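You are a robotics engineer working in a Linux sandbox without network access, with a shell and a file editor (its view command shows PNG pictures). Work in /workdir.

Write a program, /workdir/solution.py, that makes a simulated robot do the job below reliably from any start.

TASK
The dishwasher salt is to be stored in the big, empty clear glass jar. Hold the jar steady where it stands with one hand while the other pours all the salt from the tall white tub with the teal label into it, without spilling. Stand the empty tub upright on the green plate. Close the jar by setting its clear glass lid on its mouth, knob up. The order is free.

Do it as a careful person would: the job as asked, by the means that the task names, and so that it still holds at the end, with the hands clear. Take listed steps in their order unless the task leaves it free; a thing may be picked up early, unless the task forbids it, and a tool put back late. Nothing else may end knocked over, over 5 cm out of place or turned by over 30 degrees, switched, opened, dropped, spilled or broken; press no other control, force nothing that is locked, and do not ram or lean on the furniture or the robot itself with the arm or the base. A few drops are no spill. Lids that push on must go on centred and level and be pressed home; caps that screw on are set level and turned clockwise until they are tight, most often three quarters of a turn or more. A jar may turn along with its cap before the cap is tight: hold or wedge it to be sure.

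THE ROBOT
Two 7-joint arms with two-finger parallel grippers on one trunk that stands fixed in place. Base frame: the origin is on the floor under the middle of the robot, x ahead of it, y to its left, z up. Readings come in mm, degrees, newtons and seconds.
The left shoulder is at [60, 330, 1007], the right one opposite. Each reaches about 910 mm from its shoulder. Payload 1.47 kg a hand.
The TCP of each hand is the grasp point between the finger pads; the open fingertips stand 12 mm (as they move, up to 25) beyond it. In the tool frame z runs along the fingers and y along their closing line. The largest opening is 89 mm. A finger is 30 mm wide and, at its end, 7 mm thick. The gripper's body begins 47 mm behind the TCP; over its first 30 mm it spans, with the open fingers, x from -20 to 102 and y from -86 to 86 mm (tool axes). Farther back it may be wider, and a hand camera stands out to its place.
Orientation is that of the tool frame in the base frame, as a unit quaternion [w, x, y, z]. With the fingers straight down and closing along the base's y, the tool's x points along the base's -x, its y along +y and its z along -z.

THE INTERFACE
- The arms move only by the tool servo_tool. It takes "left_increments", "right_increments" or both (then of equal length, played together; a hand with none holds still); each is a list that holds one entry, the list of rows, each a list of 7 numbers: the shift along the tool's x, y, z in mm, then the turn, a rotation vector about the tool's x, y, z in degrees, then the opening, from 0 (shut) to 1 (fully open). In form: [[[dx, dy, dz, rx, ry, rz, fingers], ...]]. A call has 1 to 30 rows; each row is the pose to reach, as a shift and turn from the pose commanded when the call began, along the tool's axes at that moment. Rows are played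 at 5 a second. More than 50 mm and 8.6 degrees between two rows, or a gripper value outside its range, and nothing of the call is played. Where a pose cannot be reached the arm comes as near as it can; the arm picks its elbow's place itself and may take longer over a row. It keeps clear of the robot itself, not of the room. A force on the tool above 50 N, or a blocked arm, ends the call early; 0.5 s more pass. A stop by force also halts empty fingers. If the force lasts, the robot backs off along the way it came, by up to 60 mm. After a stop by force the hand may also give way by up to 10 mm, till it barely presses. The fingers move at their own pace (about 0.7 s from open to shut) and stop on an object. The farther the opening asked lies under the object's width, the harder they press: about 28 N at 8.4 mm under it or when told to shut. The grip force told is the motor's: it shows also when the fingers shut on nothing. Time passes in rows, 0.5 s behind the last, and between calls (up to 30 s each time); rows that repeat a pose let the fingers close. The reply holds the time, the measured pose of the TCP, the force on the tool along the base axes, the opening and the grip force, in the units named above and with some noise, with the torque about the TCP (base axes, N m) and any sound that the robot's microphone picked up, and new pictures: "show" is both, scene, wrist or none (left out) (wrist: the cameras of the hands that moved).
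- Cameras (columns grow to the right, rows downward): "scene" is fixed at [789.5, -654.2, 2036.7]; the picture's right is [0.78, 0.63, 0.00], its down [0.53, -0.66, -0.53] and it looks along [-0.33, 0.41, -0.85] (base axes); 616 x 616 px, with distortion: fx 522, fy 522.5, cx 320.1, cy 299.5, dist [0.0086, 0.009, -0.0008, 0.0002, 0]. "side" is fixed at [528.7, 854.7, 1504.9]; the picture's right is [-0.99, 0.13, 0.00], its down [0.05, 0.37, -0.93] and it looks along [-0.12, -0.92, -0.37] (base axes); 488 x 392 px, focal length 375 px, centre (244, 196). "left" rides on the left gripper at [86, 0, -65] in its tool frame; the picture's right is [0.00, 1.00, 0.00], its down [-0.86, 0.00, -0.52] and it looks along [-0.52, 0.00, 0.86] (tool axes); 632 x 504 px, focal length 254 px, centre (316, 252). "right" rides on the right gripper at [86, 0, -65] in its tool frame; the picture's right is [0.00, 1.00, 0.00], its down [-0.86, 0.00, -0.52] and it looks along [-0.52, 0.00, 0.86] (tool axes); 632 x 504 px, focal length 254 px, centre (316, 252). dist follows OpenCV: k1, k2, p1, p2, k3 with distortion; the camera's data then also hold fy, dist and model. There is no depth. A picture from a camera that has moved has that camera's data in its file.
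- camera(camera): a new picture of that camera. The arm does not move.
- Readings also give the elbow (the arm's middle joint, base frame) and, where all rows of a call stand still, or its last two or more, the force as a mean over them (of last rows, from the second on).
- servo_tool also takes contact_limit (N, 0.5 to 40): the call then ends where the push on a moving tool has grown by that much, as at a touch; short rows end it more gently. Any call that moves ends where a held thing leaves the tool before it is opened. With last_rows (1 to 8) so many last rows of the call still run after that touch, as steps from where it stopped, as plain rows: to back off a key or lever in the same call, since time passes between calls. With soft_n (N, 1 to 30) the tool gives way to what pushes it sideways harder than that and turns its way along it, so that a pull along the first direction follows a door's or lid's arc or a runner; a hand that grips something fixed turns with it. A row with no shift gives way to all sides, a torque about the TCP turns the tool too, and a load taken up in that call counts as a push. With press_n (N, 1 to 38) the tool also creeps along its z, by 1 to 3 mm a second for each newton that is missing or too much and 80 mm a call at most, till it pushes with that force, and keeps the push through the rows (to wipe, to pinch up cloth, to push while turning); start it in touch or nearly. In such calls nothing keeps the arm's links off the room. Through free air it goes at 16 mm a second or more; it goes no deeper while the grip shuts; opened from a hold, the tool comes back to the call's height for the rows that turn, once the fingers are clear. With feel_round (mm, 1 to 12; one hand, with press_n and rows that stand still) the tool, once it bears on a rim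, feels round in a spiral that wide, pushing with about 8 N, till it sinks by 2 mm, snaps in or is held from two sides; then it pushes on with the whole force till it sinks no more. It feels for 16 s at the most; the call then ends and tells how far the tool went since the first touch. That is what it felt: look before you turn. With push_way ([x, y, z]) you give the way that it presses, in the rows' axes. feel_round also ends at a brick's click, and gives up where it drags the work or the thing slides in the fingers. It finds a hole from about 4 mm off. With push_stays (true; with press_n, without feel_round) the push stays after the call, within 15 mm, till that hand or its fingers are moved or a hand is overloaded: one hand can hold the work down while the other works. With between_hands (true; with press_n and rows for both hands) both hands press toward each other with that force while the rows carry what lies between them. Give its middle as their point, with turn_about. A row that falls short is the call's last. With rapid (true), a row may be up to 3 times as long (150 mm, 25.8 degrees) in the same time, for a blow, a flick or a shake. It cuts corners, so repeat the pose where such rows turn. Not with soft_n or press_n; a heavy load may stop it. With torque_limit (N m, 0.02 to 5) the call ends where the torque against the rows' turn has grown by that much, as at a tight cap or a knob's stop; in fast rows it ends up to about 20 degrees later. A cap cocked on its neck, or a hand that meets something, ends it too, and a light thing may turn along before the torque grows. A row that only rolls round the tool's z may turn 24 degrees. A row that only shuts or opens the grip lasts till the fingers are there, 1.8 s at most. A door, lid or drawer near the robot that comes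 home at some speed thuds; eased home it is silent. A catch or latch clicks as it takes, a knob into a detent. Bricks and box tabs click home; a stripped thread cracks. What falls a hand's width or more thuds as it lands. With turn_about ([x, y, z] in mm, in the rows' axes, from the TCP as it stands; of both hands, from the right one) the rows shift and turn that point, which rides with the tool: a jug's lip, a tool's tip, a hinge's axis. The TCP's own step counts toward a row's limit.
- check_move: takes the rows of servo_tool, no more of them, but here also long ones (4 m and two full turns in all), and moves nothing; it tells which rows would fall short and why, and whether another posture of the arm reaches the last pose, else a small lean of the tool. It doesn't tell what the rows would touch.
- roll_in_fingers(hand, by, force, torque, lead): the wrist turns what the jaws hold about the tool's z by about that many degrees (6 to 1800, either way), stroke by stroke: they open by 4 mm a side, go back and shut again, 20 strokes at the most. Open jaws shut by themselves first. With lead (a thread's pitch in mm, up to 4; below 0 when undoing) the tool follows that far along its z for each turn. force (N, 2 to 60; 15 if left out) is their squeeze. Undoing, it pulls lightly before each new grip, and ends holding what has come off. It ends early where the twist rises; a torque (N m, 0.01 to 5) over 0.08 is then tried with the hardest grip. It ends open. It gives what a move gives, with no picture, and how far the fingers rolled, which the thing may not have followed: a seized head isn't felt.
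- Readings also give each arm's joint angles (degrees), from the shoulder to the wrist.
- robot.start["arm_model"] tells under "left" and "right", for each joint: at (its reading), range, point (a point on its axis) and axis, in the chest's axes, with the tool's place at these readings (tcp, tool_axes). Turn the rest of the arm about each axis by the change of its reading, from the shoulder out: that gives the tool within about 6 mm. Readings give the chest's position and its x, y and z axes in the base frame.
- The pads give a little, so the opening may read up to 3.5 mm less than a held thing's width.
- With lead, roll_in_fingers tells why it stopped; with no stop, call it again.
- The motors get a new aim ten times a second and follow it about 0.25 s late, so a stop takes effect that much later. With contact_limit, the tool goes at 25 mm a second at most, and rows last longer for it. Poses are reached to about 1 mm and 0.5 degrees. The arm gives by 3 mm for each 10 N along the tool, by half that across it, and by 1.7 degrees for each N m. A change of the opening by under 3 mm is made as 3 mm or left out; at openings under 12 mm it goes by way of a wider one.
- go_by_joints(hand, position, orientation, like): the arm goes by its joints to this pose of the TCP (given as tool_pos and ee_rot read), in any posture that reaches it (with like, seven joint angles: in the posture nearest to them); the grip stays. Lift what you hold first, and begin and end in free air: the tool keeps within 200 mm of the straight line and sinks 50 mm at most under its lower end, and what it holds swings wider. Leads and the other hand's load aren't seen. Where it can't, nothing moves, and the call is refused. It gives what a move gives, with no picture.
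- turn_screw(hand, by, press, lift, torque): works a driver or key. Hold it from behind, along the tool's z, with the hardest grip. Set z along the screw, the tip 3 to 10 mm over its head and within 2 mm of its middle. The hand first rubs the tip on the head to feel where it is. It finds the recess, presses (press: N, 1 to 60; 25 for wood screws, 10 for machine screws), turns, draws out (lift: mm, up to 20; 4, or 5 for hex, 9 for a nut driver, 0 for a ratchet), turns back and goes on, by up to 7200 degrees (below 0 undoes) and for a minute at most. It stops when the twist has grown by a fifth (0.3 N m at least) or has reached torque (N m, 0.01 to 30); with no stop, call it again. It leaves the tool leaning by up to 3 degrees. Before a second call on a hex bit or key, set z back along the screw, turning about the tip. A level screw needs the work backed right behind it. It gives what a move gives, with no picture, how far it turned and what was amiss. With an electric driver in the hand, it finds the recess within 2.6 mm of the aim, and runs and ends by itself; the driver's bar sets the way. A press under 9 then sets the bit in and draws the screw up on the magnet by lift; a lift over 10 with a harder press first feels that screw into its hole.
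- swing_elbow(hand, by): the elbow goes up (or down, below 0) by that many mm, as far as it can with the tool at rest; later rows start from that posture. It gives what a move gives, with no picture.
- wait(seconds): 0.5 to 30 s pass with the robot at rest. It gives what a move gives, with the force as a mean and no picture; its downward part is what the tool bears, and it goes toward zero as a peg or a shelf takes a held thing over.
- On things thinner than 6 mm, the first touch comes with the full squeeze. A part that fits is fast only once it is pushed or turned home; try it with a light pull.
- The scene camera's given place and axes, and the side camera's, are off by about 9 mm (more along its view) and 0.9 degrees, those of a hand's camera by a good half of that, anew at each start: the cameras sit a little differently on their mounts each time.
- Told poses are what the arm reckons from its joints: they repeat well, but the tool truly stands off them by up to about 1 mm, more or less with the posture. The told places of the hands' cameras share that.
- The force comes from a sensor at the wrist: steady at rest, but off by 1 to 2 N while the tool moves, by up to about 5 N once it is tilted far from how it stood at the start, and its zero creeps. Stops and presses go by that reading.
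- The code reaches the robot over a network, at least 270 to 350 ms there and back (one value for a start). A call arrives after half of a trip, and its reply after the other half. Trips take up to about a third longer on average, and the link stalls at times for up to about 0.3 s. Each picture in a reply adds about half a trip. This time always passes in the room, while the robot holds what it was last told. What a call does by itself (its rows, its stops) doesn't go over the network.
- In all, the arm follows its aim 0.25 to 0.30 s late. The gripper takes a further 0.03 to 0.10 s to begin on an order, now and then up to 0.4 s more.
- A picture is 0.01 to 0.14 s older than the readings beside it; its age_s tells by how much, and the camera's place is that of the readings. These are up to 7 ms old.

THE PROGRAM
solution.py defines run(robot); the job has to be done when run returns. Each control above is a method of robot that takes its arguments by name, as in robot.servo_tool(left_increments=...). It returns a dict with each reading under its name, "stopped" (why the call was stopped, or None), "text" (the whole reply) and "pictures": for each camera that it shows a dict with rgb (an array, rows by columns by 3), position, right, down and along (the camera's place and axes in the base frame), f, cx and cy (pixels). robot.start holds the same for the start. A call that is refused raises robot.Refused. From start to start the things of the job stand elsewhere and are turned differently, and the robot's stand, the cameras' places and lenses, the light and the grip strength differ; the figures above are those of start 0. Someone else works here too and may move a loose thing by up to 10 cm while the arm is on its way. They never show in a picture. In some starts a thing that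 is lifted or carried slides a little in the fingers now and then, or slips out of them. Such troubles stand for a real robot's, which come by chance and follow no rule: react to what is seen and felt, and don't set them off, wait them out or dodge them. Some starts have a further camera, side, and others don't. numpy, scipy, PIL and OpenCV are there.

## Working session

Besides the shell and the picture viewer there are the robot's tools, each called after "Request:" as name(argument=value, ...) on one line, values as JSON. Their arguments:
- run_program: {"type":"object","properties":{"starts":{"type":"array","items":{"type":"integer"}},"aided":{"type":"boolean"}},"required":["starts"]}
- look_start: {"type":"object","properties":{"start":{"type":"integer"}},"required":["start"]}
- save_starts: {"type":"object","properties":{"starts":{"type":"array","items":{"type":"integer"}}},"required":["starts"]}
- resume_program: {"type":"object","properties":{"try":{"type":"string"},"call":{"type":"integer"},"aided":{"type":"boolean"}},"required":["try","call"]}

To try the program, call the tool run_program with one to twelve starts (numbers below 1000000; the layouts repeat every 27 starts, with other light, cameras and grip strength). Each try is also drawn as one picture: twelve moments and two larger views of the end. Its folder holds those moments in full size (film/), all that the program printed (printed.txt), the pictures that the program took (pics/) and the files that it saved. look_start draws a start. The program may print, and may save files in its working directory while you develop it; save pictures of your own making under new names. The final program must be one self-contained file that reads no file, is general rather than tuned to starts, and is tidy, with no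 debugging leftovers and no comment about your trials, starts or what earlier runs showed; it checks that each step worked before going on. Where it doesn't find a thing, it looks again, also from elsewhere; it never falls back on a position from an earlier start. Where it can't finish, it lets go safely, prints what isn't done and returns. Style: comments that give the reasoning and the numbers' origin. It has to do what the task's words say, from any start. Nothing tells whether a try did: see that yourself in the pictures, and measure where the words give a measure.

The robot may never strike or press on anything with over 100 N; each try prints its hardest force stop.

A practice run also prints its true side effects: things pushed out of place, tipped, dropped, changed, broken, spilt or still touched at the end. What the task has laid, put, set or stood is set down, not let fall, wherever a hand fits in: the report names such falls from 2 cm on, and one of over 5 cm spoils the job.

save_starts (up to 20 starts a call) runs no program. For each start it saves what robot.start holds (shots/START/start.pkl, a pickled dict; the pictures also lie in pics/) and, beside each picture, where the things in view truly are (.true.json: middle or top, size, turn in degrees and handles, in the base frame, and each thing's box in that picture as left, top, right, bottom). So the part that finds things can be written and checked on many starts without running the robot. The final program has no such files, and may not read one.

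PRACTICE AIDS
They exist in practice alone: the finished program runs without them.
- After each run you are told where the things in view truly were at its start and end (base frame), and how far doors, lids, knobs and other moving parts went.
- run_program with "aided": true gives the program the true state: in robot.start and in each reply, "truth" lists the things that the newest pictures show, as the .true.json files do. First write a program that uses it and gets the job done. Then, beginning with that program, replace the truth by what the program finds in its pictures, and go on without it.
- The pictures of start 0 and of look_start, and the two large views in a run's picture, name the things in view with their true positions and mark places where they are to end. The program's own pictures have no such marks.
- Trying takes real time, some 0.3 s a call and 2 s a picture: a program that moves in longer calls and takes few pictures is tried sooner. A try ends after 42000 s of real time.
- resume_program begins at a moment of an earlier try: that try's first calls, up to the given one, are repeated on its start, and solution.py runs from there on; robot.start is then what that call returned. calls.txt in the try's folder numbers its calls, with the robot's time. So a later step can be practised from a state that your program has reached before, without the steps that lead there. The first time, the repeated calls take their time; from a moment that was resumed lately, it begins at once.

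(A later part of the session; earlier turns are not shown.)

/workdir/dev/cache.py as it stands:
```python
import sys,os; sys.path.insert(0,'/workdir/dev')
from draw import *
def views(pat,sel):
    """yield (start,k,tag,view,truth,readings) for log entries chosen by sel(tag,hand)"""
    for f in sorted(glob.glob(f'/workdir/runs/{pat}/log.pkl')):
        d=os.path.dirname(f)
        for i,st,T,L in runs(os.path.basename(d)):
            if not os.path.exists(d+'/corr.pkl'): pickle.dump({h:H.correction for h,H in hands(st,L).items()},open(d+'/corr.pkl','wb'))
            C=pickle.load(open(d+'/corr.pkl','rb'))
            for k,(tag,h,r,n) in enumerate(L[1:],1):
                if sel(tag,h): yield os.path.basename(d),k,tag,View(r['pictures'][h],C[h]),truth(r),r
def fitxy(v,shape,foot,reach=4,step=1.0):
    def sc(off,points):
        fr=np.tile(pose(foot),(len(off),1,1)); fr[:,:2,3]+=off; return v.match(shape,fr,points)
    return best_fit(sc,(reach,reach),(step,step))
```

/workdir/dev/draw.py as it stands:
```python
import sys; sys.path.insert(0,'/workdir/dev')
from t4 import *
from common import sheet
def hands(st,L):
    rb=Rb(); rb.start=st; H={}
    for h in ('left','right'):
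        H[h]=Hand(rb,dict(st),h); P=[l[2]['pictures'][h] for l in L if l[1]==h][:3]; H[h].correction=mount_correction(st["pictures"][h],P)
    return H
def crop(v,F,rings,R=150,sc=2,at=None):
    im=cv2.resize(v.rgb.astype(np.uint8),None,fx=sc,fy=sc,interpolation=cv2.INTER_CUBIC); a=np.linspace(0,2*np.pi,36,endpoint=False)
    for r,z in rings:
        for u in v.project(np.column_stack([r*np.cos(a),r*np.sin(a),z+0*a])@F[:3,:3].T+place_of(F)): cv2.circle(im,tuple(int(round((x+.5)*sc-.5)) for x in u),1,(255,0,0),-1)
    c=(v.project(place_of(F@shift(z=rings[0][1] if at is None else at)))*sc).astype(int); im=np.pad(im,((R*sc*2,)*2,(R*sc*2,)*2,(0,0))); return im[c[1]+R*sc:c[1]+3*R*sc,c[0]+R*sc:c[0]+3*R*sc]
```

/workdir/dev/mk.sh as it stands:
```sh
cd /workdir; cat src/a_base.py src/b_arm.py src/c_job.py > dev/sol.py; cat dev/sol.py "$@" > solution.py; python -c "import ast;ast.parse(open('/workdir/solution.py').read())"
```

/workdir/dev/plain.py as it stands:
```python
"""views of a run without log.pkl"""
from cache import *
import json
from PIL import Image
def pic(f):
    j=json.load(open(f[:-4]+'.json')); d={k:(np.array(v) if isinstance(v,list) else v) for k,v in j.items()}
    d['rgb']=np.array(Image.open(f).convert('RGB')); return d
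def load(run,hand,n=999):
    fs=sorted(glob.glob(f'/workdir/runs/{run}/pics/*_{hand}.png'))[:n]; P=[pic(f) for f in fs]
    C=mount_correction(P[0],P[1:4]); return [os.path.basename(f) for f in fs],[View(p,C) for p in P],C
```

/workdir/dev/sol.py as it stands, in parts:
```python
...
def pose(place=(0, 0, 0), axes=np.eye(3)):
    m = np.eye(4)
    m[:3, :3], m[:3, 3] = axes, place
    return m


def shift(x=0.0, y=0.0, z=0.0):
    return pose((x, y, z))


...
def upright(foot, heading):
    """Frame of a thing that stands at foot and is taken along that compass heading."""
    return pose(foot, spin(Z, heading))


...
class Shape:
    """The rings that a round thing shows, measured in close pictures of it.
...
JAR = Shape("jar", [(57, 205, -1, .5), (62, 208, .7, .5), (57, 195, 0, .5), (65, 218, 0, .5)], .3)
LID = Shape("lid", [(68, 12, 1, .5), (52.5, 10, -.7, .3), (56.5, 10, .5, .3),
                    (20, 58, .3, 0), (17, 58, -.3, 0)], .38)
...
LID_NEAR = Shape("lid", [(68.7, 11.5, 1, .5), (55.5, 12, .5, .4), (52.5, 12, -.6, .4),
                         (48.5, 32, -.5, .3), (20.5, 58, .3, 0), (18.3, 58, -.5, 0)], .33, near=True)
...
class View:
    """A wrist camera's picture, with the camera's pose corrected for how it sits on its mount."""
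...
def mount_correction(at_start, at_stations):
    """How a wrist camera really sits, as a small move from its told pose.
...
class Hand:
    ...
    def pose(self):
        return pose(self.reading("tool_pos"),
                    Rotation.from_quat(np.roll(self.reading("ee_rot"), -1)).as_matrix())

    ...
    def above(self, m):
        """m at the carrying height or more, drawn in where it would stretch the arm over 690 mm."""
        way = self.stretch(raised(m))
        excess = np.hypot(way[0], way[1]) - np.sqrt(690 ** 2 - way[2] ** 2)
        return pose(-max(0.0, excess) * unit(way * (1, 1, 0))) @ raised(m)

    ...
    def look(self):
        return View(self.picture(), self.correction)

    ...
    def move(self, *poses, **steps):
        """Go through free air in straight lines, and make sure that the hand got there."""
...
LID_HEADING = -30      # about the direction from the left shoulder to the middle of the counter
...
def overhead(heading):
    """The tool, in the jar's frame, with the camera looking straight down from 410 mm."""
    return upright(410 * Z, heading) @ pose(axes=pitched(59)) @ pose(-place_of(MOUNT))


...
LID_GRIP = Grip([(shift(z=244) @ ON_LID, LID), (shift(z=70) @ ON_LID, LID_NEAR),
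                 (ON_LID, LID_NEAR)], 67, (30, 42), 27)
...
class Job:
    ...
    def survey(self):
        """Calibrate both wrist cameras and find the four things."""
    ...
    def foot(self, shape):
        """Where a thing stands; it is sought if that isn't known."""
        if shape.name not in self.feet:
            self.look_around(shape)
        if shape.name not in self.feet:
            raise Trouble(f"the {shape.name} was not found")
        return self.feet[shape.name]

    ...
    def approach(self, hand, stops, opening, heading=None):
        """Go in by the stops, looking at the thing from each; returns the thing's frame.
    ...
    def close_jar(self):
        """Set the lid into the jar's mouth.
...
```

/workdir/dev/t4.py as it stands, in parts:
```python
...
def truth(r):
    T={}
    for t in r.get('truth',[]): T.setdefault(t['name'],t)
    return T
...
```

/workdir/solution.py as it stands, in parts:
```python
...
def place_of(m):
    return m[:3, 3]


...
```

Request:
run_program(starts=[100,101,108])

```text
start 100: the program ran to its end; ended at 914 s after 647 calls; force stops 0; side effects: none; picture: runs/024_start100/film.png
truly, at the start (base frame, mm): glass jar middle [526.0, 172.0, 1024.0], turned 91.0 degrees; softener salt tub middle [635.0, -90.0, 979.0], turned -83.0 degrees; side plate middle [527.0, -459.0, 924.0], turned 142.0 degrees; glass jar lid middle [573.0, 362.0, 948.0], turned -105.0 degrees
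truly, at the end (base frame, mm): glass jar middle [527.0, 172.0, 1024.0], turned 91.0 degrees; softener salt tub middle [528.0, -457.0, 985.0], turned -131.0 degrees; side plate middle [527.0, -459.0, 924.0], turned 142.0 degrees; glass jar lid middle [525.0, 174.0, 1156.0], turned -127.0 degrees; mug middle [755.0, -330.0, 961.0], turned -120.0 degrees
pour: the tub has slid too far in the fingers
close_jar: the lid is not seen on the jar
close_jar: the lid was not found
close_jar: the lid was not found
close_jar: the lid was not found
close_jar: the lid was not found
close_jar: the lid was not found
close_jar: the lid was not found
close_jar: the lid was not found
Not done: closing the jar

start 101: the program ran to its end; ended at 800 s after 601 calls; force stops 0; side effects: none; picture: runs/024_start101/film.png
truly, at the start (base frame, mm): glass jar middle [565.0, 35.0, 1024.0], turned -82.0 degrees; softener salt tub middle [765.0, -246.0, 979.0], turned 179.0 degrees; side plate middle [555.0, -284.0, 924.0], turned -78.0 degrees; glass jar lid middle [687.0, 281.0, 948.0], turned -179.0 degrees; dish cloth middle [702.0, 482.0, 927.0], its own corners [[622.0, 519.0, 915.0], [635.0, 460.0, 916.0], [769.0, 380.0, 915.0], [778.0, 589.0, 915.0]], 53% lying open
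truly, at the end (base frame, mm): glass jar middle [565.0, 35.0, 1024.0], turned -82.0 degrees; softener salt tub middle [557.0, -285.0, 985.0], turned 146.0 degrees; side plate middle [555.0, -284.0, 924.0], turned -78.0 degrees; glass jar lid middle [564.0, 36.0, 1156.0], turned 156.0 degrees
truly, parts that move: utensil drawer slides from 0 (shut) to 420 (open) mm: 0 at the start, 0 to 0 on the way, 0 at the end; towel drawer slides from 0 (shut) to 420 (open) mm: 0 at the start, 0 to 0 on the way, 0 at the end
close_jar: the lid is not seen on the jar
close_jar: the lid was not found
close_jar: the lid was not found
close_jar: the lid was not found
close_jar: the lid was not found
close_jar: the lid was not found
close_jar: the lid was not found
close_jar: the lid was not found
Not done: closing the jar

start 108: the program ran to its end; ended at 873 s after 603 calls; force stops 0; side effects: none; picture: runs/024_start108/film.png
truly, at the start (base frame, mm): glass jar middle [489.0, 4.0, 1024.0], turned -68.0 degrees; softener salt tub middle [558.0, -220.0, 979.0], turned -69.0 degrees; side plate middle [540.0, -476.0, 924.0], turned -166.0 degrees; glass jar lid middle [480.0, 269.0, 948.0], turned 4.0 degrees; dish cloth middle [652.0, 482.0, 927.0], its own corners [[572.0, 519.0, 915.0], [585.0, 460.0, 916.0], [719.0, 380.0, 915.0], [728.0, 589.0, 915.0]], 53% lying open
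truly, at the end (base frame, mm): glass jar middle [491.0, 3.0, 1024.0], turned -66.0 degrees; softener salt tub middle [541.0, -472.0, 985.0], turned -151.0 degrees; side plate middle [540.0, -476.0, 924.0], turned -166.0 degrees; glass jar lid middle [492.0, 3.0, 1156.0], turned -17.0 degrees; dish cloth middle [652.0, 482.0, 927.0], its own corners [[572.0, 519.0, 915.0], [585.0, 460.0, 916.0], [719.0, 380.0, 915.0], [728.0, 589.0, 915.0]], 53% lying open; mug middle [755.0, -430.0, 961.0], turned -120.0 degrees
truly, parts that move: utensil drawer slides from 0 (shut) to 420 (open) mm: 0 at the start, 0 to 0 on the way, 0 at the end; towel drawer slides from 0 (shut) to 420 (open) mm: 0 at the start, 0 to 0 on the way, 0 at the end
close_jar: the lid is not seen on the jar
close_jar: the lid was not found
close_jar: the lid was not found
close_jar: the lid was not found
close_jar: the lid was not found
close_jar: the lid was not found
close_jar: the lid was not found
close_jar: the lid was not found
Not done: closing the jar
```

```bash
cd /workdir; for s in 100 101 108; do grep -A2 "camera.*jar_is_closed" runs/024_start$s/out.txt | grep -v "^--" | head -18 | cut -c1-120; echo; done; grep -n "open_brim" solution.py
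```

```text
117 camera left 38 picture<look<track<approach<jar_is_closed<close_jar
     fit [-0.6  0. ] 0.7
     locate jar [525.7 173.6 914. ]
118 camera left 39 picture<look<jar_is_closed<close_jar<attempt
     fit [-1.  -0.2  3.4] 0.86
     locate jar [524.7 173.4 917.4]
142 camera left 48 picture<look<track<approach<jar_is_closed<close_jar
     fit [ 2.4 -0.8] 0.55
     locate jar [528.1 172.7 914. ]
143 camera left 49 picture<look<jar_is_closed<close_jar<attempt
     fit [-3.2  0.6  3.4] 0.86
     locate jar [525.  173.3 917.4]
150 camera left 50 picture<look<track<approach<jar_is_closed<close_jar
     fit [-2.4  1.4] 0.58
     locate jar [525.7 174.2 914. ]
151 camera left 51 picture<look<jar_is_closed<close_jar<attempt
     fit [-0.4 -0.8  3.2] 0.88
     locate jar [525.3 173.4 917.2]

76 camera left 27 picture<look<track<approach<jar_is_closed<close_jar
     fit [ 0.8 -1. ] 0.7
     locate jar [565.5  34.4 914. ]
77 camera left 28 picture<look<jar_is_closed<close_jar<attempt
     fit [-1.   1.   5.8] 0.91
     locate jar [564.5  35.4 919.8]
103 camera left 37 picture<look<track<approach<jar_is_closed<close_jar
     fit [0.2 1.8] 0.61
     locate jar [565.7  36.2 914. ]
104 camera left 38 picture<look<jar_is_closed<close_jar<attempt
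     fit [-0.6 -1.6  5.3] 0.87
     locate jar [565.1  34.5 919.3]
111 camera left 39 picture<look<track<approach<jar_is_closed<close_jar
     fit [0.2 0.8] 0.6
     locate jar [565.8  36.9 914. ]
112 camera left 40 picture<look<jar_is_closed<close_jar<attempt
     fit [-1.2 -1.   5.9] 0.89
     locate jar [564.6  35.9 919.9]

77 camera left 27 picture<look<track<approach<jar_is_closed<close_jar
     fit [ 2.8 -1.2] 0.65
     locate jar [491.    1.8 914. ]
78 camera left 28 picture<look<jar_is_closed<close_jar<attempt
     fit [-0.2 -1.6  8.8] 0.85
     locate jar [4.908e+02 2.000e-01 9.228e+02]
102 camera left 37 picture<look<track<approach<jar_is_closed<close_jar
     fit [0.  0.4] 0.55
     locate jar [491.    2.2 914. ]
103 camera left 38 picture<look<jar_is_closed<close_jar<attempt
     fit [ 0.8 -2.4  8.4] 0.86
     locate jar [ 4.918e+02 -2.000e-01  9.224e+02]
110 camera left 39 picture<look<track<approach<jar_is_closed<close_jar
     fit [-0.3  0.2] 0.54
     locate jar [490.7   2.4 914. ]
111 camera left 40 picture<look<jar_is_closed<close_jar<attempt
     fit [ 1.2 -2.4  9.1] 0.85
     locate jar [491.8   0.  923.1]

704:        self.open_brim = np.inf
1011:        self.open_brim = min(self.open_brim, brim[2])
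1012:        return brim[2] > self.open_brim + 4
```

```bash
cd /workdir/dev; cat > t46.py <<'E'
from cache import *
ims=[[],[]]
for s in (100,101,108):
    L=[v for _,k,tag,v,T,r in views(f'024_start{s}',lambda t,h:t.startswith('picture<look<jar_is_closed'))][:2]
    c={100:(527,172),101:(565,35),108:(491,3)}[s]
    for i,v in enumerate(L): ims[i].append(crop(v,pose((*c,914+210)),[(68.7,11.5)],R=105,sc=2))
cv2.imwrite('/workdir/v/a.png',np.vstack([np.hstack(r) for r in ims])[...,::-1])
E
python t46.py
```

```text
Traceback (most recent call last):
  File "/workdir/dev/t46.py", line 4, in <module>
    L=[v for _,k,tag,v,T,r in views(f'024_start{s}',lambda t,h:t.startswith('picture<look<jar_is_closed'))][:2]
                              ~~~~~^^^^^^^^^^^^^^^^^^^^^^^^^^^^^^^^^^^^^^^^^^^^^^^^^^^^^^^^^^^^^^^^^^^^^^^
  File "/workdir/dev/cache.py", line 7, in views
    for i,st,T,L in runs(os.path.basename(d)):
                    ~~~~^^^^^^^^^^^^^^^^^^^^^
  File "/workdir/dev/t2.py", line 11, in runs
    for t in st['truth']: T.setdefault(t['name'],t)
             ~~^^^^^^^^^
KeyError: 'truth'
```

View /workdir/v/a.png

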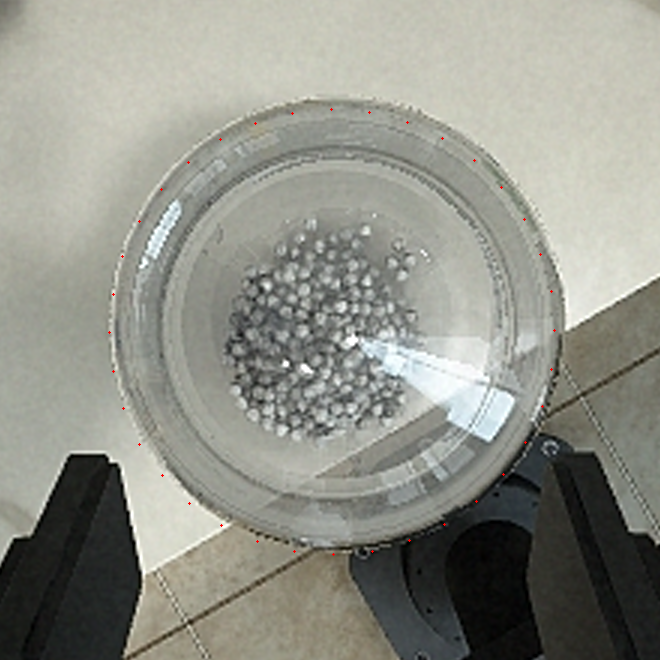

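```bash
cd /workdir/dev; cat >> plain.py <<'E'
def logged(run):
    """(tag, hand, view, readings) of a run's log, with or without truth"""
    L=pickle.load(open(f'/workdir/runs/{run}/log.pkl','rb')); st=L[0][2]
    C={h:mount_correction(st['pictures'][h],[l[2]['pictures'][h] for l in L if l[1]==h][:3]) for h in ('left','right')}
    for tag,h,r,n in L[1:]: yield tag,h,View(r['pictures'][h],C[h]),r
E
cat > t46.py <<'E'
from plain import *
ims=[[],[]]; im2=[]
for s in (100,101,108):
    A=list(logged(f'024_start{s}'))[:75]
    L=[v for t,h,v,r in A if t.startswith('picture<look<jar_is_closed')][:2]
    c={100:(527,172),101:(565,35),108:(491,3)}[s]
    for i,v in enumerate(L): ims[i].append(crop(v,pose((*c,914+210)),[(68.7,11.5)],R=105,sc=2))
    S=[v for t,h,v,r in A if h=='left' and 'pictures<' in t]
    for v in (S[0],S[3]): im2.append(crop(v,pose((*c,914+210)),[(68.7,11.5)],R=105,sc=2))
cv2.imwrite('/workdir/v/a.png',np.vstack([np.hstack(r) for r in ims])[...,::-1])
cv2.imwrite('/workdir/v/b.png',np.vstack([np.hstack(im2[0::2]),np.hstack(im2[1::2])])[...,::-1])
E
python t46.py
```

```text
(no output)
```

View /workdir/v/a.png

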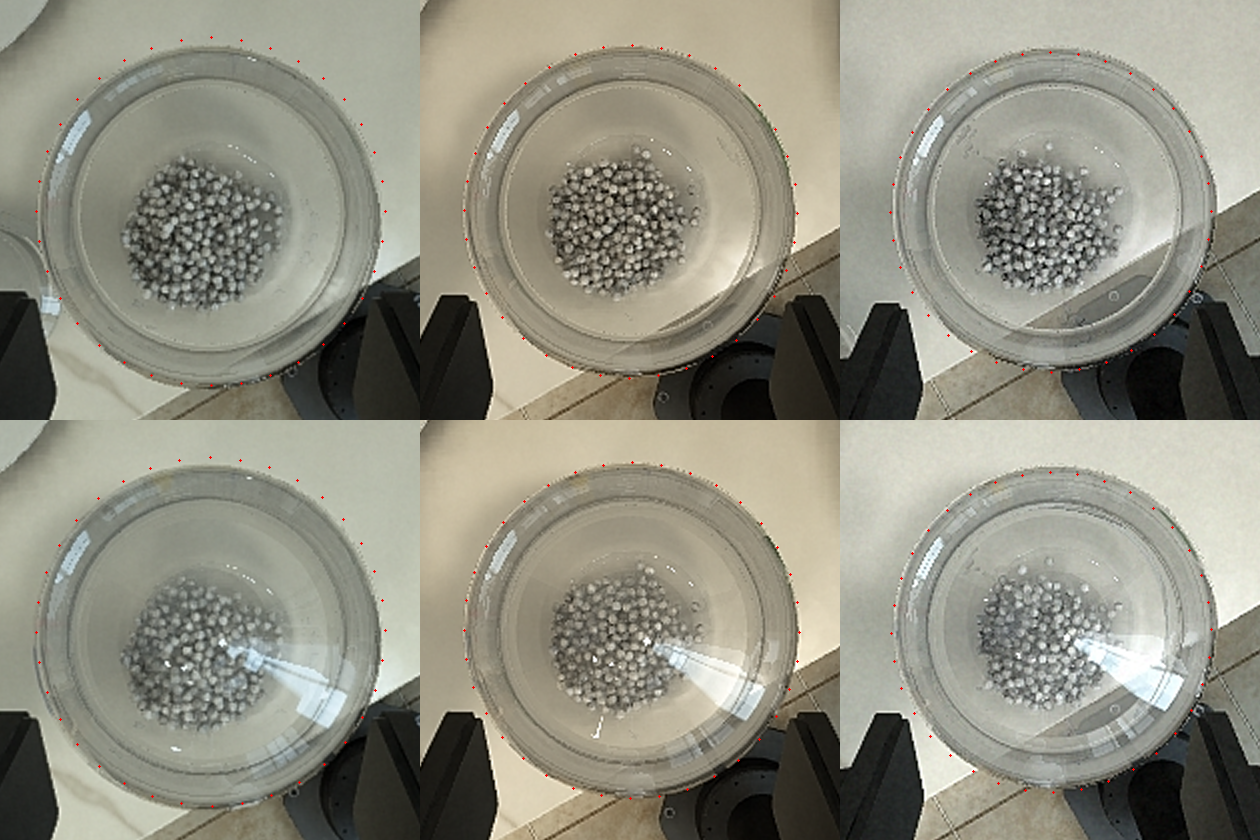

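View /workdir/v/b.png

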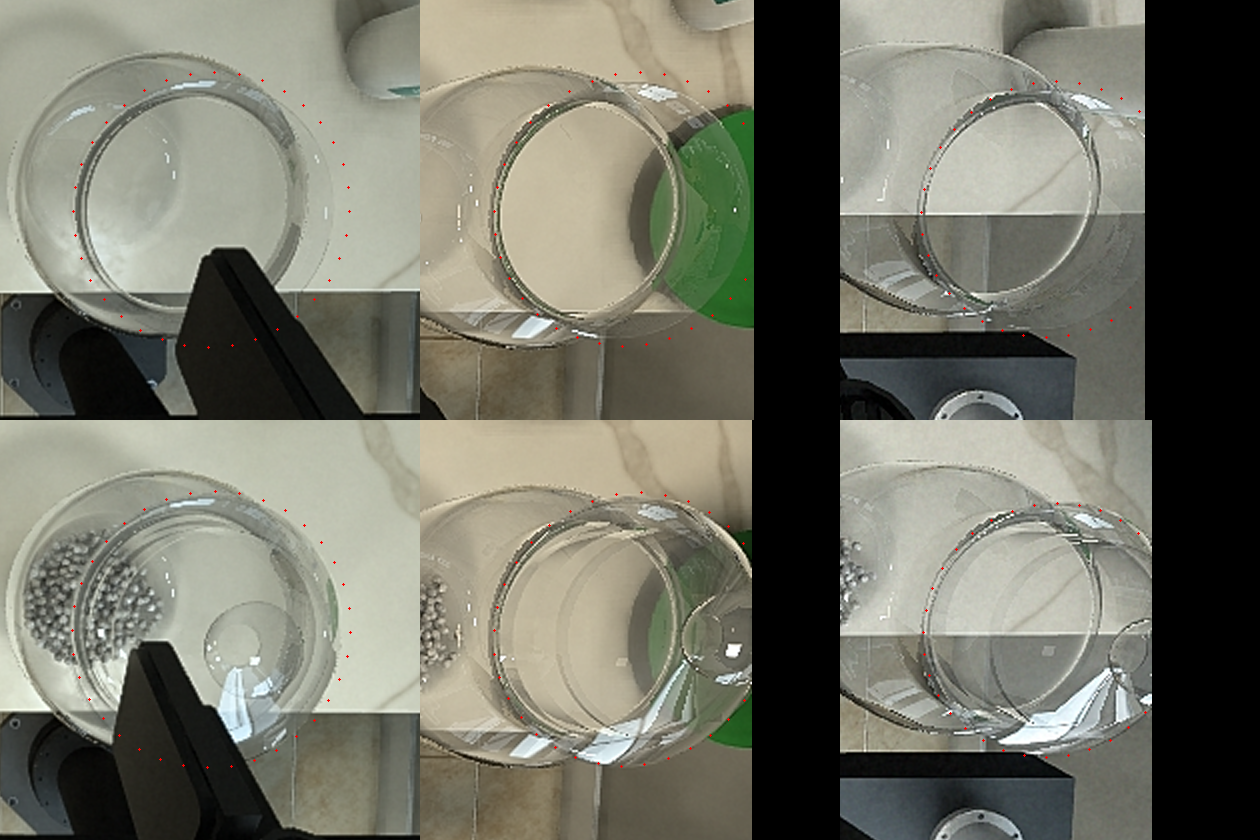

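```bash
cd /workdir; cat > dev/x10.py <<'E'

# ---- development only: slanted pictures of the open and the closed jar
OFFS=[(-110,0),(-150,0),(-90,90),(0,120),(0,-120)]
def slants(self):
    hand=self.left
    for x,y in OFFS:
        hand.move(hand.above(upright(self.foot(JAR),LID_HEADING)@shift(x,y,20)@overhead(0))); hand.look()
def _closed(self):
    self.n=getattr(self,'n',0)+1
    self.approach(self.left,[(overhead(0),JAR)],LID_GRIP.opening,LID_HEADING) if self.n==1 else None
    slants(self); return self.n>1
Job.jar_is_closed=_closed
def run(robot):
    job=Job(robot); job.survey(); job.close_jar()
E
sh dev/mk.sh dev/x10.py dev/hook.py
```

```text
(no output)
```

Request:
run_program(starts=[76,77,78,79,80,81,82,83,84,85,86,87], aided=true)

```text
start 76: the program ran to its end; ended at 103 s after 60 calls; force stops 0; side effects: none; picture: runs/025_start76/film.png
truly, at the start (base frame, mm): glass jar middle [538.0, 123.0, 1024.0], turned -118.0 degrees; softener salt tub middle [536.0, -83.0, 979.0], turned 89.0 degrees; side plate middle [528.0, -321.0, 924.0], turned -63.0 degrees; glass jar lid middle [611.0, 387.0, 948.0], turned -164.0 degrees
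truly, at the end (base frame, mm): glass jar middle [538.0, 123.0, 1024.0], turned -118.0 degrees; softener salt tub middle [536.0, -83.0, 979.0], turned 89.0 degrees; side plate middle [528.0, -321.0, 924.0], turned -63.0 degrees; glass jar lid middle [537.0, 123.0, 1156.0], turned 161.0 degrees; mug middle [755.0, -330.0, 961.0], turned -120.0 degrees
truly, parts that move: utensil drawer slides from 0 (shut) to 420 (open) mm: 0 at the start, 0 to 0 on the way, 0 at the end

start 77: the program ran to its end; ended at 102 s after 62 calls; force stops 0; side effects: none; picture: runs/025_start77/film.png
truly, at the start (base frame, mm): glass jar middle [494.0, 111.0, 1024.0], turned 23.0 degrees; softener salt tub middle [616.0, -81.0, 979.0], turned 177.0 degrees; side plate middle [518.0, -287.0, 924.0], turned -3.0 degrees; glass jar lid middle [533.0, 347.0, 948.0], turned 116.0 degrees
truly, at the end (base frame, mm): glass jar middle [494.0, 111.0, 1024.0], turned 22.0 degrees; softener salt tub middle [616.0, -81.0, 979.0], turned 177.0 degrees; side plate middle [518.0, -287.0, 924.0], turned -3.0 degrees; glass jar lid middle [496.0, 111.0, 1156.0], turned 83.0 degrees; mug middle [755.0, -330.0, 961.0], turned -120.0 degrees
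truly, parts that move: utensil drawer slides from 0 (shut) to 420 (open) mm: 0 at the start, 0 to 0 on the way, 0 at the end

start 78: the program ran to its end; ended at 108 s after 67 calls; force stops 0; side effects: none; picture: runs/025_start78/film.png
truly, at the start (base frame, mm): glass jar middle [663.0, 107.0, 1024.0], turned -149.0 degrees; softener salt tub middle [701.0, -83.0, 979.0], turned -104.0 degrees; side plate middle [633.0, -367.0, 924.0], turned 113.0 degrees; glass jar lid middle [644.0, 356.0, 948.0], turned 86.0 degrees
truly, at the end (base frame, mm): glass jar middle [663.0, 107.0, 1024.0], turned -149.0 degrees; softener salt tub middle [701.0, -83.0, 979.0], turned -104.0 degrees; side plate middle [633.0, -367.0, 924.0], turned 113.0 degrees; glass jar lid middle [662.0, 107.0, 1156.0], turned 55.0 degrees
truly, parts that move: utensil drawer slides from 0 (shut) to 420 (open) mm: 0 at the start, 0 to 0 on the way, 0 at the end

start 79: the program ran to its end; ended at 104 s after 59 calls; force stops 0; side effects: none; picture: runs/025_start79/film.png
truly, at the start (base frame, mm): glass jar middle [601.0, 91.0, 1024.0], turned -72.0 degrees; softener salt tub middle [539.0, -105.0, 979.0], turned -94.0 degrees; side plate middle [564.0, -416.0, 924.0], turned 70.0 degrees; glass jar lid middle [618.0, 309.0, 948.0], turned 80.0 degrees
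truly, at the end (base frame, mm): glass jar middle [601.0, 91.0, 1024.0], turned -72.0 degrees; softener salt tub middle [539.0, -105.0, 979.0], turned -94.0 degrees; side plate middle [564.0, -416.0, 924.0], turned 70.0 degrees; glass jar lid middle [601.0, 92.0, 1156.0], turned 51.0 degrees; mug middle [805.0, -330.0, 961.0], turned -120.0 degrees
truly, parts that move: utensil drawer slides from 0 (shut) to 420 (open) mm: 0 at the start, 0 to 0 on the way, 0 at the end

start 80: the program ran to its end; ended at 99 s after 60 calls; force stops 0; side effects: none; picture: runs/025_start80/film.png
truly, at the start (base frame, mm): glass jar middle [598.0, 111.0, 1024.0], turned -158.0 degrees; softener salt tub middle [672.0, -97.0, 979.0], turned 160.0 degrees; side plate middle [629.0, -320.0, 924.0], turned -44.0 degrees; glass jar lid middle [602.0, 358.0, 948.0], turned -168.0 degrees
truly, at the end (base frame, mm): glass jar middle [598.0, 111.0, 1024.0], turned -158.0 degrees; softener salt tub middle [672.0, -97.0, 979.0], turned 160.0 degrees; side plate middle [629.0, -320.0, 924.0], turned -44.0 degrees; glass jar lid middle [598.0, 109.0, 1156.0], turned 159.0 degrees
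truly, parts that move: utensil drawer slides from 0 (shut) to 420 (open) mm: 0 at the start, 0 to 0 on the way, 0 at the end

start 81: the program ran to its end; ended at 102 s after 61 calls; force stops 0; side effects: none; picture: runs/025_start81/film.png
truly, at the start (base frame, mm): glass jar middle [489.0, 4.0, 1024.0], turned -68.0 degrees; softener salt tub middle [558.0, -220.0, 979.0], turned -70.0 degrees; side plate middle [540.0, -476.0, 924.0], turned -166.0 degrees; glass jar lid middle [480.0, 269.0, 948.0], turned 3.0 degrees
truly, at the end (base frame, mm): glass jar middle [489.0, 4.0, 1024.0], turned -68.0 degrees; softener salt tub middle [558.0, -220.0, 979.0], turned -70.0 degrees; side plate middle [540.0, -476.0, 924.0], turned -166.0 degrees; glass jar lid middle [489.0, 4.0, 1156.0], turned -17.0 degrees; mug middle [755.0, -430.0, 961.0], turned -120.0 degrees
truly, parts that move: utensil drawer slides from 0 (shut) to 420 (open) mm: 0 at the start, 0 to 0 on the way, 0 at the end

start 82: the program ran to its end; ended at 106 s after 60 calls; force stops 0; side effects: none; picture: runs/025_start82/film.png
truly, at the start (base frame, mm): glass jar middle [517.0, 73.0, 1024.0], turned 90.0 degrees; softener salt tub middle [564.0, -127.0, 979.0], turned 178.0 degrees; side plate middle [514.0, -368.0, 924.0], turned -9.0 degrees; glass jar lid middle [600.0, 328.0, 948.0], turned 160.0 degrees
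truly, at the end (base frame, mm): glass jar middle [517.0, 73.0, 1024.0], turned 90.0 degrees; softener salt tub middle [564.0, -127.0, 979.0], turned 178.0 degrees; side plate middle [514.0, -368.0, 924.0], turned -9.0 degrees; glass jar lid middle [518.0, 72.0, 1156.0], turned 131.0 degrees; mug middle [755.0, -380.0, 961.0], turned -120.0 degrees

start 83: the program ran to its end; ended at 104 s after 61 calls; force stops 0; side effects: none; picture: runs/025_start83/film.png
truly, at the start (base frame, mm): glass jar middle [547.0, 27.0, 1024.0], turned 87.0 degrees; softener salt tub middle [604.0, -138.0, 979.0], turned -115.0 degrees; side plate middle [528.0, -566.0, 924.0], turned -44.0 degrees; glass jar lid middle [511.0, 240.0, 948.0], turned -52.0 degrees; dish cloth middle [652.0, 482.0, 927.0], its own corners [[572.0, 519.0, 915.0], [585.0, 460.0, 916.0], [719.0, 380.0, 915.0], [728.0, 589.0, 915.0]], 53% lying open
truly, at the end (base frame, mm): glass jar middle [547.0, 27.0, 1024.0], turned 87.0 degrees; softener salt tub middle [604.0, -138.0, 979.0], turned -115.0 degrees; side plate middle [528.0, -566.0, 924.0], turned -44.0 degrees; glass jar lid middle [547.0, 27.0, 1156.0], turned -71.0 degrees; mug middle [755.0, -430.0, 961.0], turned -120.0 degrees

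start 84: the program ran to its end; ended at 116 s after 72 calls; force stops 0; side effects: none; picture: runs/025_start84/film.png
truly, at the start (base frame, mm): glass jar middle [553.0, 85.0, 1024.0], turned 73.0 degrees; softener salt tub middle [572.0, -94.0, 979.0], turned -167.0 degrees; side plate middle [499.0, -384.0, 924.0], turned -86.0 degrees; glass jar lid middle [526.0, 323.0, 948.0], turned -89.0 degrees; dish cloth middle [652.0, 532.0, 927.0], its own corners [[572.0, 569.0, 915.0], [585.0, 510.0, 916.0], [719.0, 430.0, 915.0], [728.0, 639.0, 915.0]], 53% lying open
truly, at the end (base frame, mm): glass jar middle [553.0, 85.0, 1024.0], turned 73.0 degrees; softener salt tub middle [572.0, -94.0, 979.0], turned -167.0 degrees; side plate middle [499.0, -384.0, 924.0], turned -86.0 degrees; glass jar lid middle [553.0, 86.0, 1156.0], turned -107.0 degrees; mug middle [755.0, -380.0, 961.0], turned -120.0 degrees
truly, parts that move: utensil drawer slides from 0 (shut) to 420 (open) mm: 0 at the start, 0 to 0 on the way, 0 at the end

start 85: the program ran to its end; ended at 112 s after 67 calls; force stops 0; side effects: none; picture: runs/025_start85/film.png
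truly, at the start (base frame, mm): glass jar middle [573.0, 124.0, 1024.0], turned -122.0 degrees; softener salt tub middle [495.0, -69.0, 979.0], turned 0.0 degrees; side plate middle [583.0, -317.0, 924.0], turned -98.0 degrees; glass jar lid middle [554.0, 368.0, 948.0], turned 152.0 degrees
truly, at the end (base frame, mm): glass jar middle [573.0, 124.0, 1024.0], turned -122.0 degrees; softener salt tub middle [495.0, -69.0, 979.0], turned 0.0 degrees; side plate middle [583.0, -317.0, 924.0], turned -98.0 degrees; glass jar lid middle [573.0, 125.0, 1156.0], turned 125.0 degrees; mug middle [805.0, -330.0, 961.0], turned -120.0 degrees
truly, parts that move: utensil drawer slides from 0 (shut) to 420 (open) mm: 0 at the start, 0 to 0 on the way, 0 at the end

start 86: the program ran to its end; ended at 107 s after 62 calls; force stops 0; side effects: none; picture: runs/025_start86/film.png
truly, at the start (base frame, mm): glass jar middle [625.0, 61.0, 1024.0], turned 35.0 degrees; softener salt tub middle [722.0, -126.0, 979.0], turned -98.0 degrees; side plate middle [628.0, -329.0, 924.0], turned -135.0 degrees; glass jar lid middle [710.0, 345.0, 948.0], turned 19.0 degrees
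truly, at the end (base frame, mm): glass jar middle [625.0, 61.0, 1024.0], turned 35.0 degrees; softener salt tub middle [722.0, -126.0, 979.0], turned -98.0 degrees; side plate middle [628.0, -329.0, 924.0], turned -135.0 degrees; glass jar lid middle [626.0, 62.0, 1156.0], turned -14.0 degrees
truly, parts that move: utensil drawer slides from 0 (shut) to 420 (open) mm: 0 at the start, 0 to 0 on the way, 0 at the end

start 87: the program ran to its end; ended at 103 s after 59 calls; force stops 0; side effects: none; picture: runs/025_start87/film.png
truly, at the start (base frame, mm): glass jar middle [591.0, 82.0, 1024.0], turned 6.0 degrees; softener salt tub middle [631.0, -106.0, 979.0], turned 82.0 degrees; side plate middle [587.0, -462.0, 924.0], turned -109.0 degrees; glass jar lid middle [599.0, 293.0, 948.0], turned 110.0 degrees
truly, at the end (base frame, mm): glass jar middle [591.0, 82.0, 1024.0], turned 6.0 degrees; softener salt tub middle [631.0, -106.0, 979.0], turned 82.0 degrees; side plate middle [587.0, -462.0, 924.0], turned -109.0 degrees; glass jar lid middle [591.0, 82.0, 1156.0], turned 84.0 degrees; mug middle [805.0, -330.0, 961.0], turned -120.0 degrees
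truly, parts that move: utensil drawer slides from 0 (shut) to 420 (open) mm: 0 at the start, 0 to 0 on the way, 0 at the end
```

```bash
cd /workdir; cp runs/023_start102/solution.py solution.py; cd dev; cat > t47.py <<'E'
from plain import *
D=[]
for s in range(76,88):
    A=[(v,r) for t,h,v,r in logged(f'025_start{s}') if 'slants' in t]
    c=np.array([truth(r)['glass jar']['centre'] for v,r in A if 'glass jar' in truth(r)][-1])
    D.append((s,[(v.rgb.astype(np.uint8),v.camera,v.tool) for v,r in A],np.r_[c[:2],914+210.]))
pickle.dump(D,open('t47.pkl','wb'))
E
python t47.py; cat > t48.py <<'E'
from plain import *
def mk(rgb,cam,tool):
    p=dict(rgb=rgb,position=place_of(cam),right=cam[:3,0],down=cam[:3,1],along=cam[:3,2],f=253.5,cx=316.,cy=252.); return View(p,np.eye(4))
D=[(s,[mk(*a) for a in A],f) for s,A,f in pickle.load(open('t47.pkl','rb'))]
if __name__=='__main__':
  rows=[]
  for s,V,f in (D[0],D[2]):
    for half in (V[:5],V[5:]): rows.append(np.hstack([crop(v,pose(f),[(.1,58)],R=65,sc=2) for v in half]))
  cv2.imwrite('/workdir/v/a.png',np.vstack(rows)[...,::-1])
E
python t48.py
```

```text
(no output)
```

View /workdir/v/a.png

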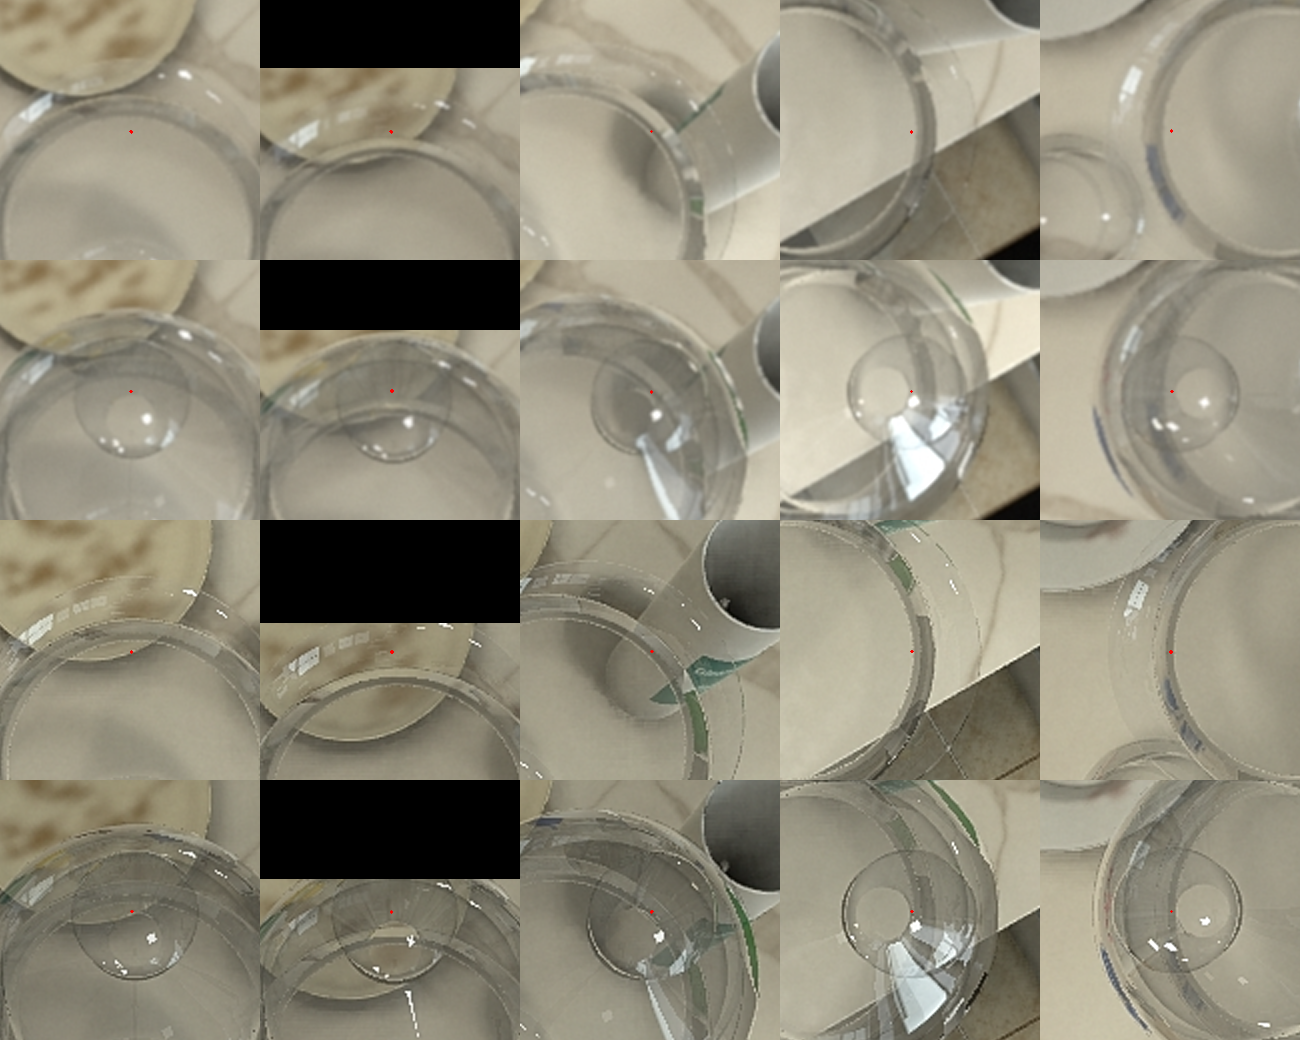

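```bash
cd /workdir/dev; cat > t49.py <<'E'
from t48 import *
P=lambda a:np.round(np.percentile(a,[0,50,100]).astype(float),2)
C={'LID':LID.rings,'LID_NEAR':LID_NEAR.rings,'knob':[(20.5,58,.3,0),(18.3,58,-.5,0)],'knob2':[(19.5,58,1,0)],'knob3':[(20,57,1,1)],'knob4':[(19.5,57,.5,1)],'knob5':[(19,57,0,1),(20.5,57,1,.5)],
'knob+rim':[(20,57,1,1),(68.7,11.5,1,.5)],'rim':[(68.7,11.5,1,.5)],'k+dome':[(20,57,1,1),(48.5,32,-.5,.3)],'k+d+r':[(20,57,1,1),(48.5,32,-.5,.3),(68.7,11.5,.5,.3)]}
for n,r in C.items():
    sh=Shape('',r,0); print(n)
    for i in (0,3,4):
        o=[fitxy(V[i],sh,f,8,2)[1] for s,V,f in D]; c=[fitxy(V[5+i],sh,f,8,2) for s,V,f in D]
        print('   ',i,'open',P(o),'closed',P([a[1] for a in c]),np.mean([a[0] for a in c],0).round(1))
E
python t49.py
```

```text
LID
    0 open [0.22 0.26 0.36] closed [0.29 0.35 0.4 ] [-0.8  0.4]
    3 open [0.2  0.25 0.32] closed [0.31 0.36 0.38] [ 0.1 -0.3]
    4 open [0.17 0.2  0.29] closed [0.37 0.38 0.46] [ 0.6 -0.4]
LID_NEAR
    0 open [0.19 0.23 0.28] closed [0.23 0.33 0.36] [-0.8  0.6]
    3 open [0.11 0.2  0.25] closed [0.32 0.36 0.39] [0.3 0.2]
    4 open [0.13 0.2  0.24] closed [0.32 0.36 0.45] [ 0.1 -1.2]
knob
    0 open [0.13 0.18 0.24] closed [0.19 0.56 0.63] [-1.5 -0.2]
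    3 open [0.1  0.14 0.22] closed [0.38 0.52 0.6 ] [1.  1.2]
    4 open [0.1  0.17 0.21] closed [0.44 0.55 0.63] [-0.1 -1.4]
knob2
    0 open [0.19 0.3  0.45] closed [0.36 0.43 0.63] [-0.1  0.7]
    3 open [0.14 0.24 0.37] closed [0.18 0.35 0.48] [ 1.6 -1.8]
    4 open [0.13 0.21 0.29] closed [0.47 0.54 0.66] [-0.5 -2. ]
knob3
    0 open [0.07 0.15 0.29] closed [0.48 0.57 0.6 ] [-0.4  0.1]
    3 open [0.04 0.15 0.24] closed [0.36 0.43 0.48] [1.2 1.1]
    4 open [0.06 0.14 0.17] closed [0.51 0.65 0.71] [ 0.1 -1.1]
knob4
    0 open [0.1  0.15 0.25] closed [0.29 0.36 0.51] [-0.9  0.3]
    3 open [0.08 0.16 0.21] closed [0.27 0.32 0.44] [2.3 0.7]
    4 open [0.06 0.15 0.17] closed [0.36 0.46 0.56] [-0.5 -1.8]
knob5
    0 open [0.08 0.14 0.22] closed [0.36 0.4  0.54] [-0.5  0.1]
    3 open [0.06 0.16 0.19] closed [0.32 0.36 0.48] [0.5 0.7]
    4 open [0.07 0.13 0.17] closed [0.45 0.51 0.6 ] [-0.1 -1. ]
knob+rim
    0 open [0.11 0.15 0.18] closed [0.41 0.48 0.54] [-0.4  0. ]
    3 open [0.11 0.14 0.19] closed [0.37 0.42 0.5 ] [0.9 0.9]
    4 open [0.09 0.11 0.16] closed [0.47 0.56 0.67] [-0.1 -1.2]
rim
    0 open [0.25 0.28 0.35] closed [0.37 0.48 0.55] [-1.2  0.1]
    3 open [0.28 0.33 0.42] closed [0.41 0.54 0.64] [-0.6  0.5]
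    4 open [0.21 0.25 0.29] closed [0.48 0.6  0.73] [-1.  -2.4]
k+dome
    0 open [0.05 0.13 0.19] closed [0.35 0.39 0.45] [-0.4  0.1]
    3 open [0.02 0.12 0.2 ] closed [0.28 0.36 0.39] [1.1 1.2]
    4 open [0.08 0.12 0.14] closed [0.37 0.46 0.52] [ 0.  -1.1]
k+d+r
    0 open [0.07 0.12 0.16] closed [0.35 0.39 0.42] [-0.4  0.1]
    3 open [0.07 0.1  0.15] closed [0.31 0.36 0.42] [0.9 1. ]
    4 open [0.08 0.11 0.13] closed [0.38 0.46 0.55] [-0.1 -1.2]
```

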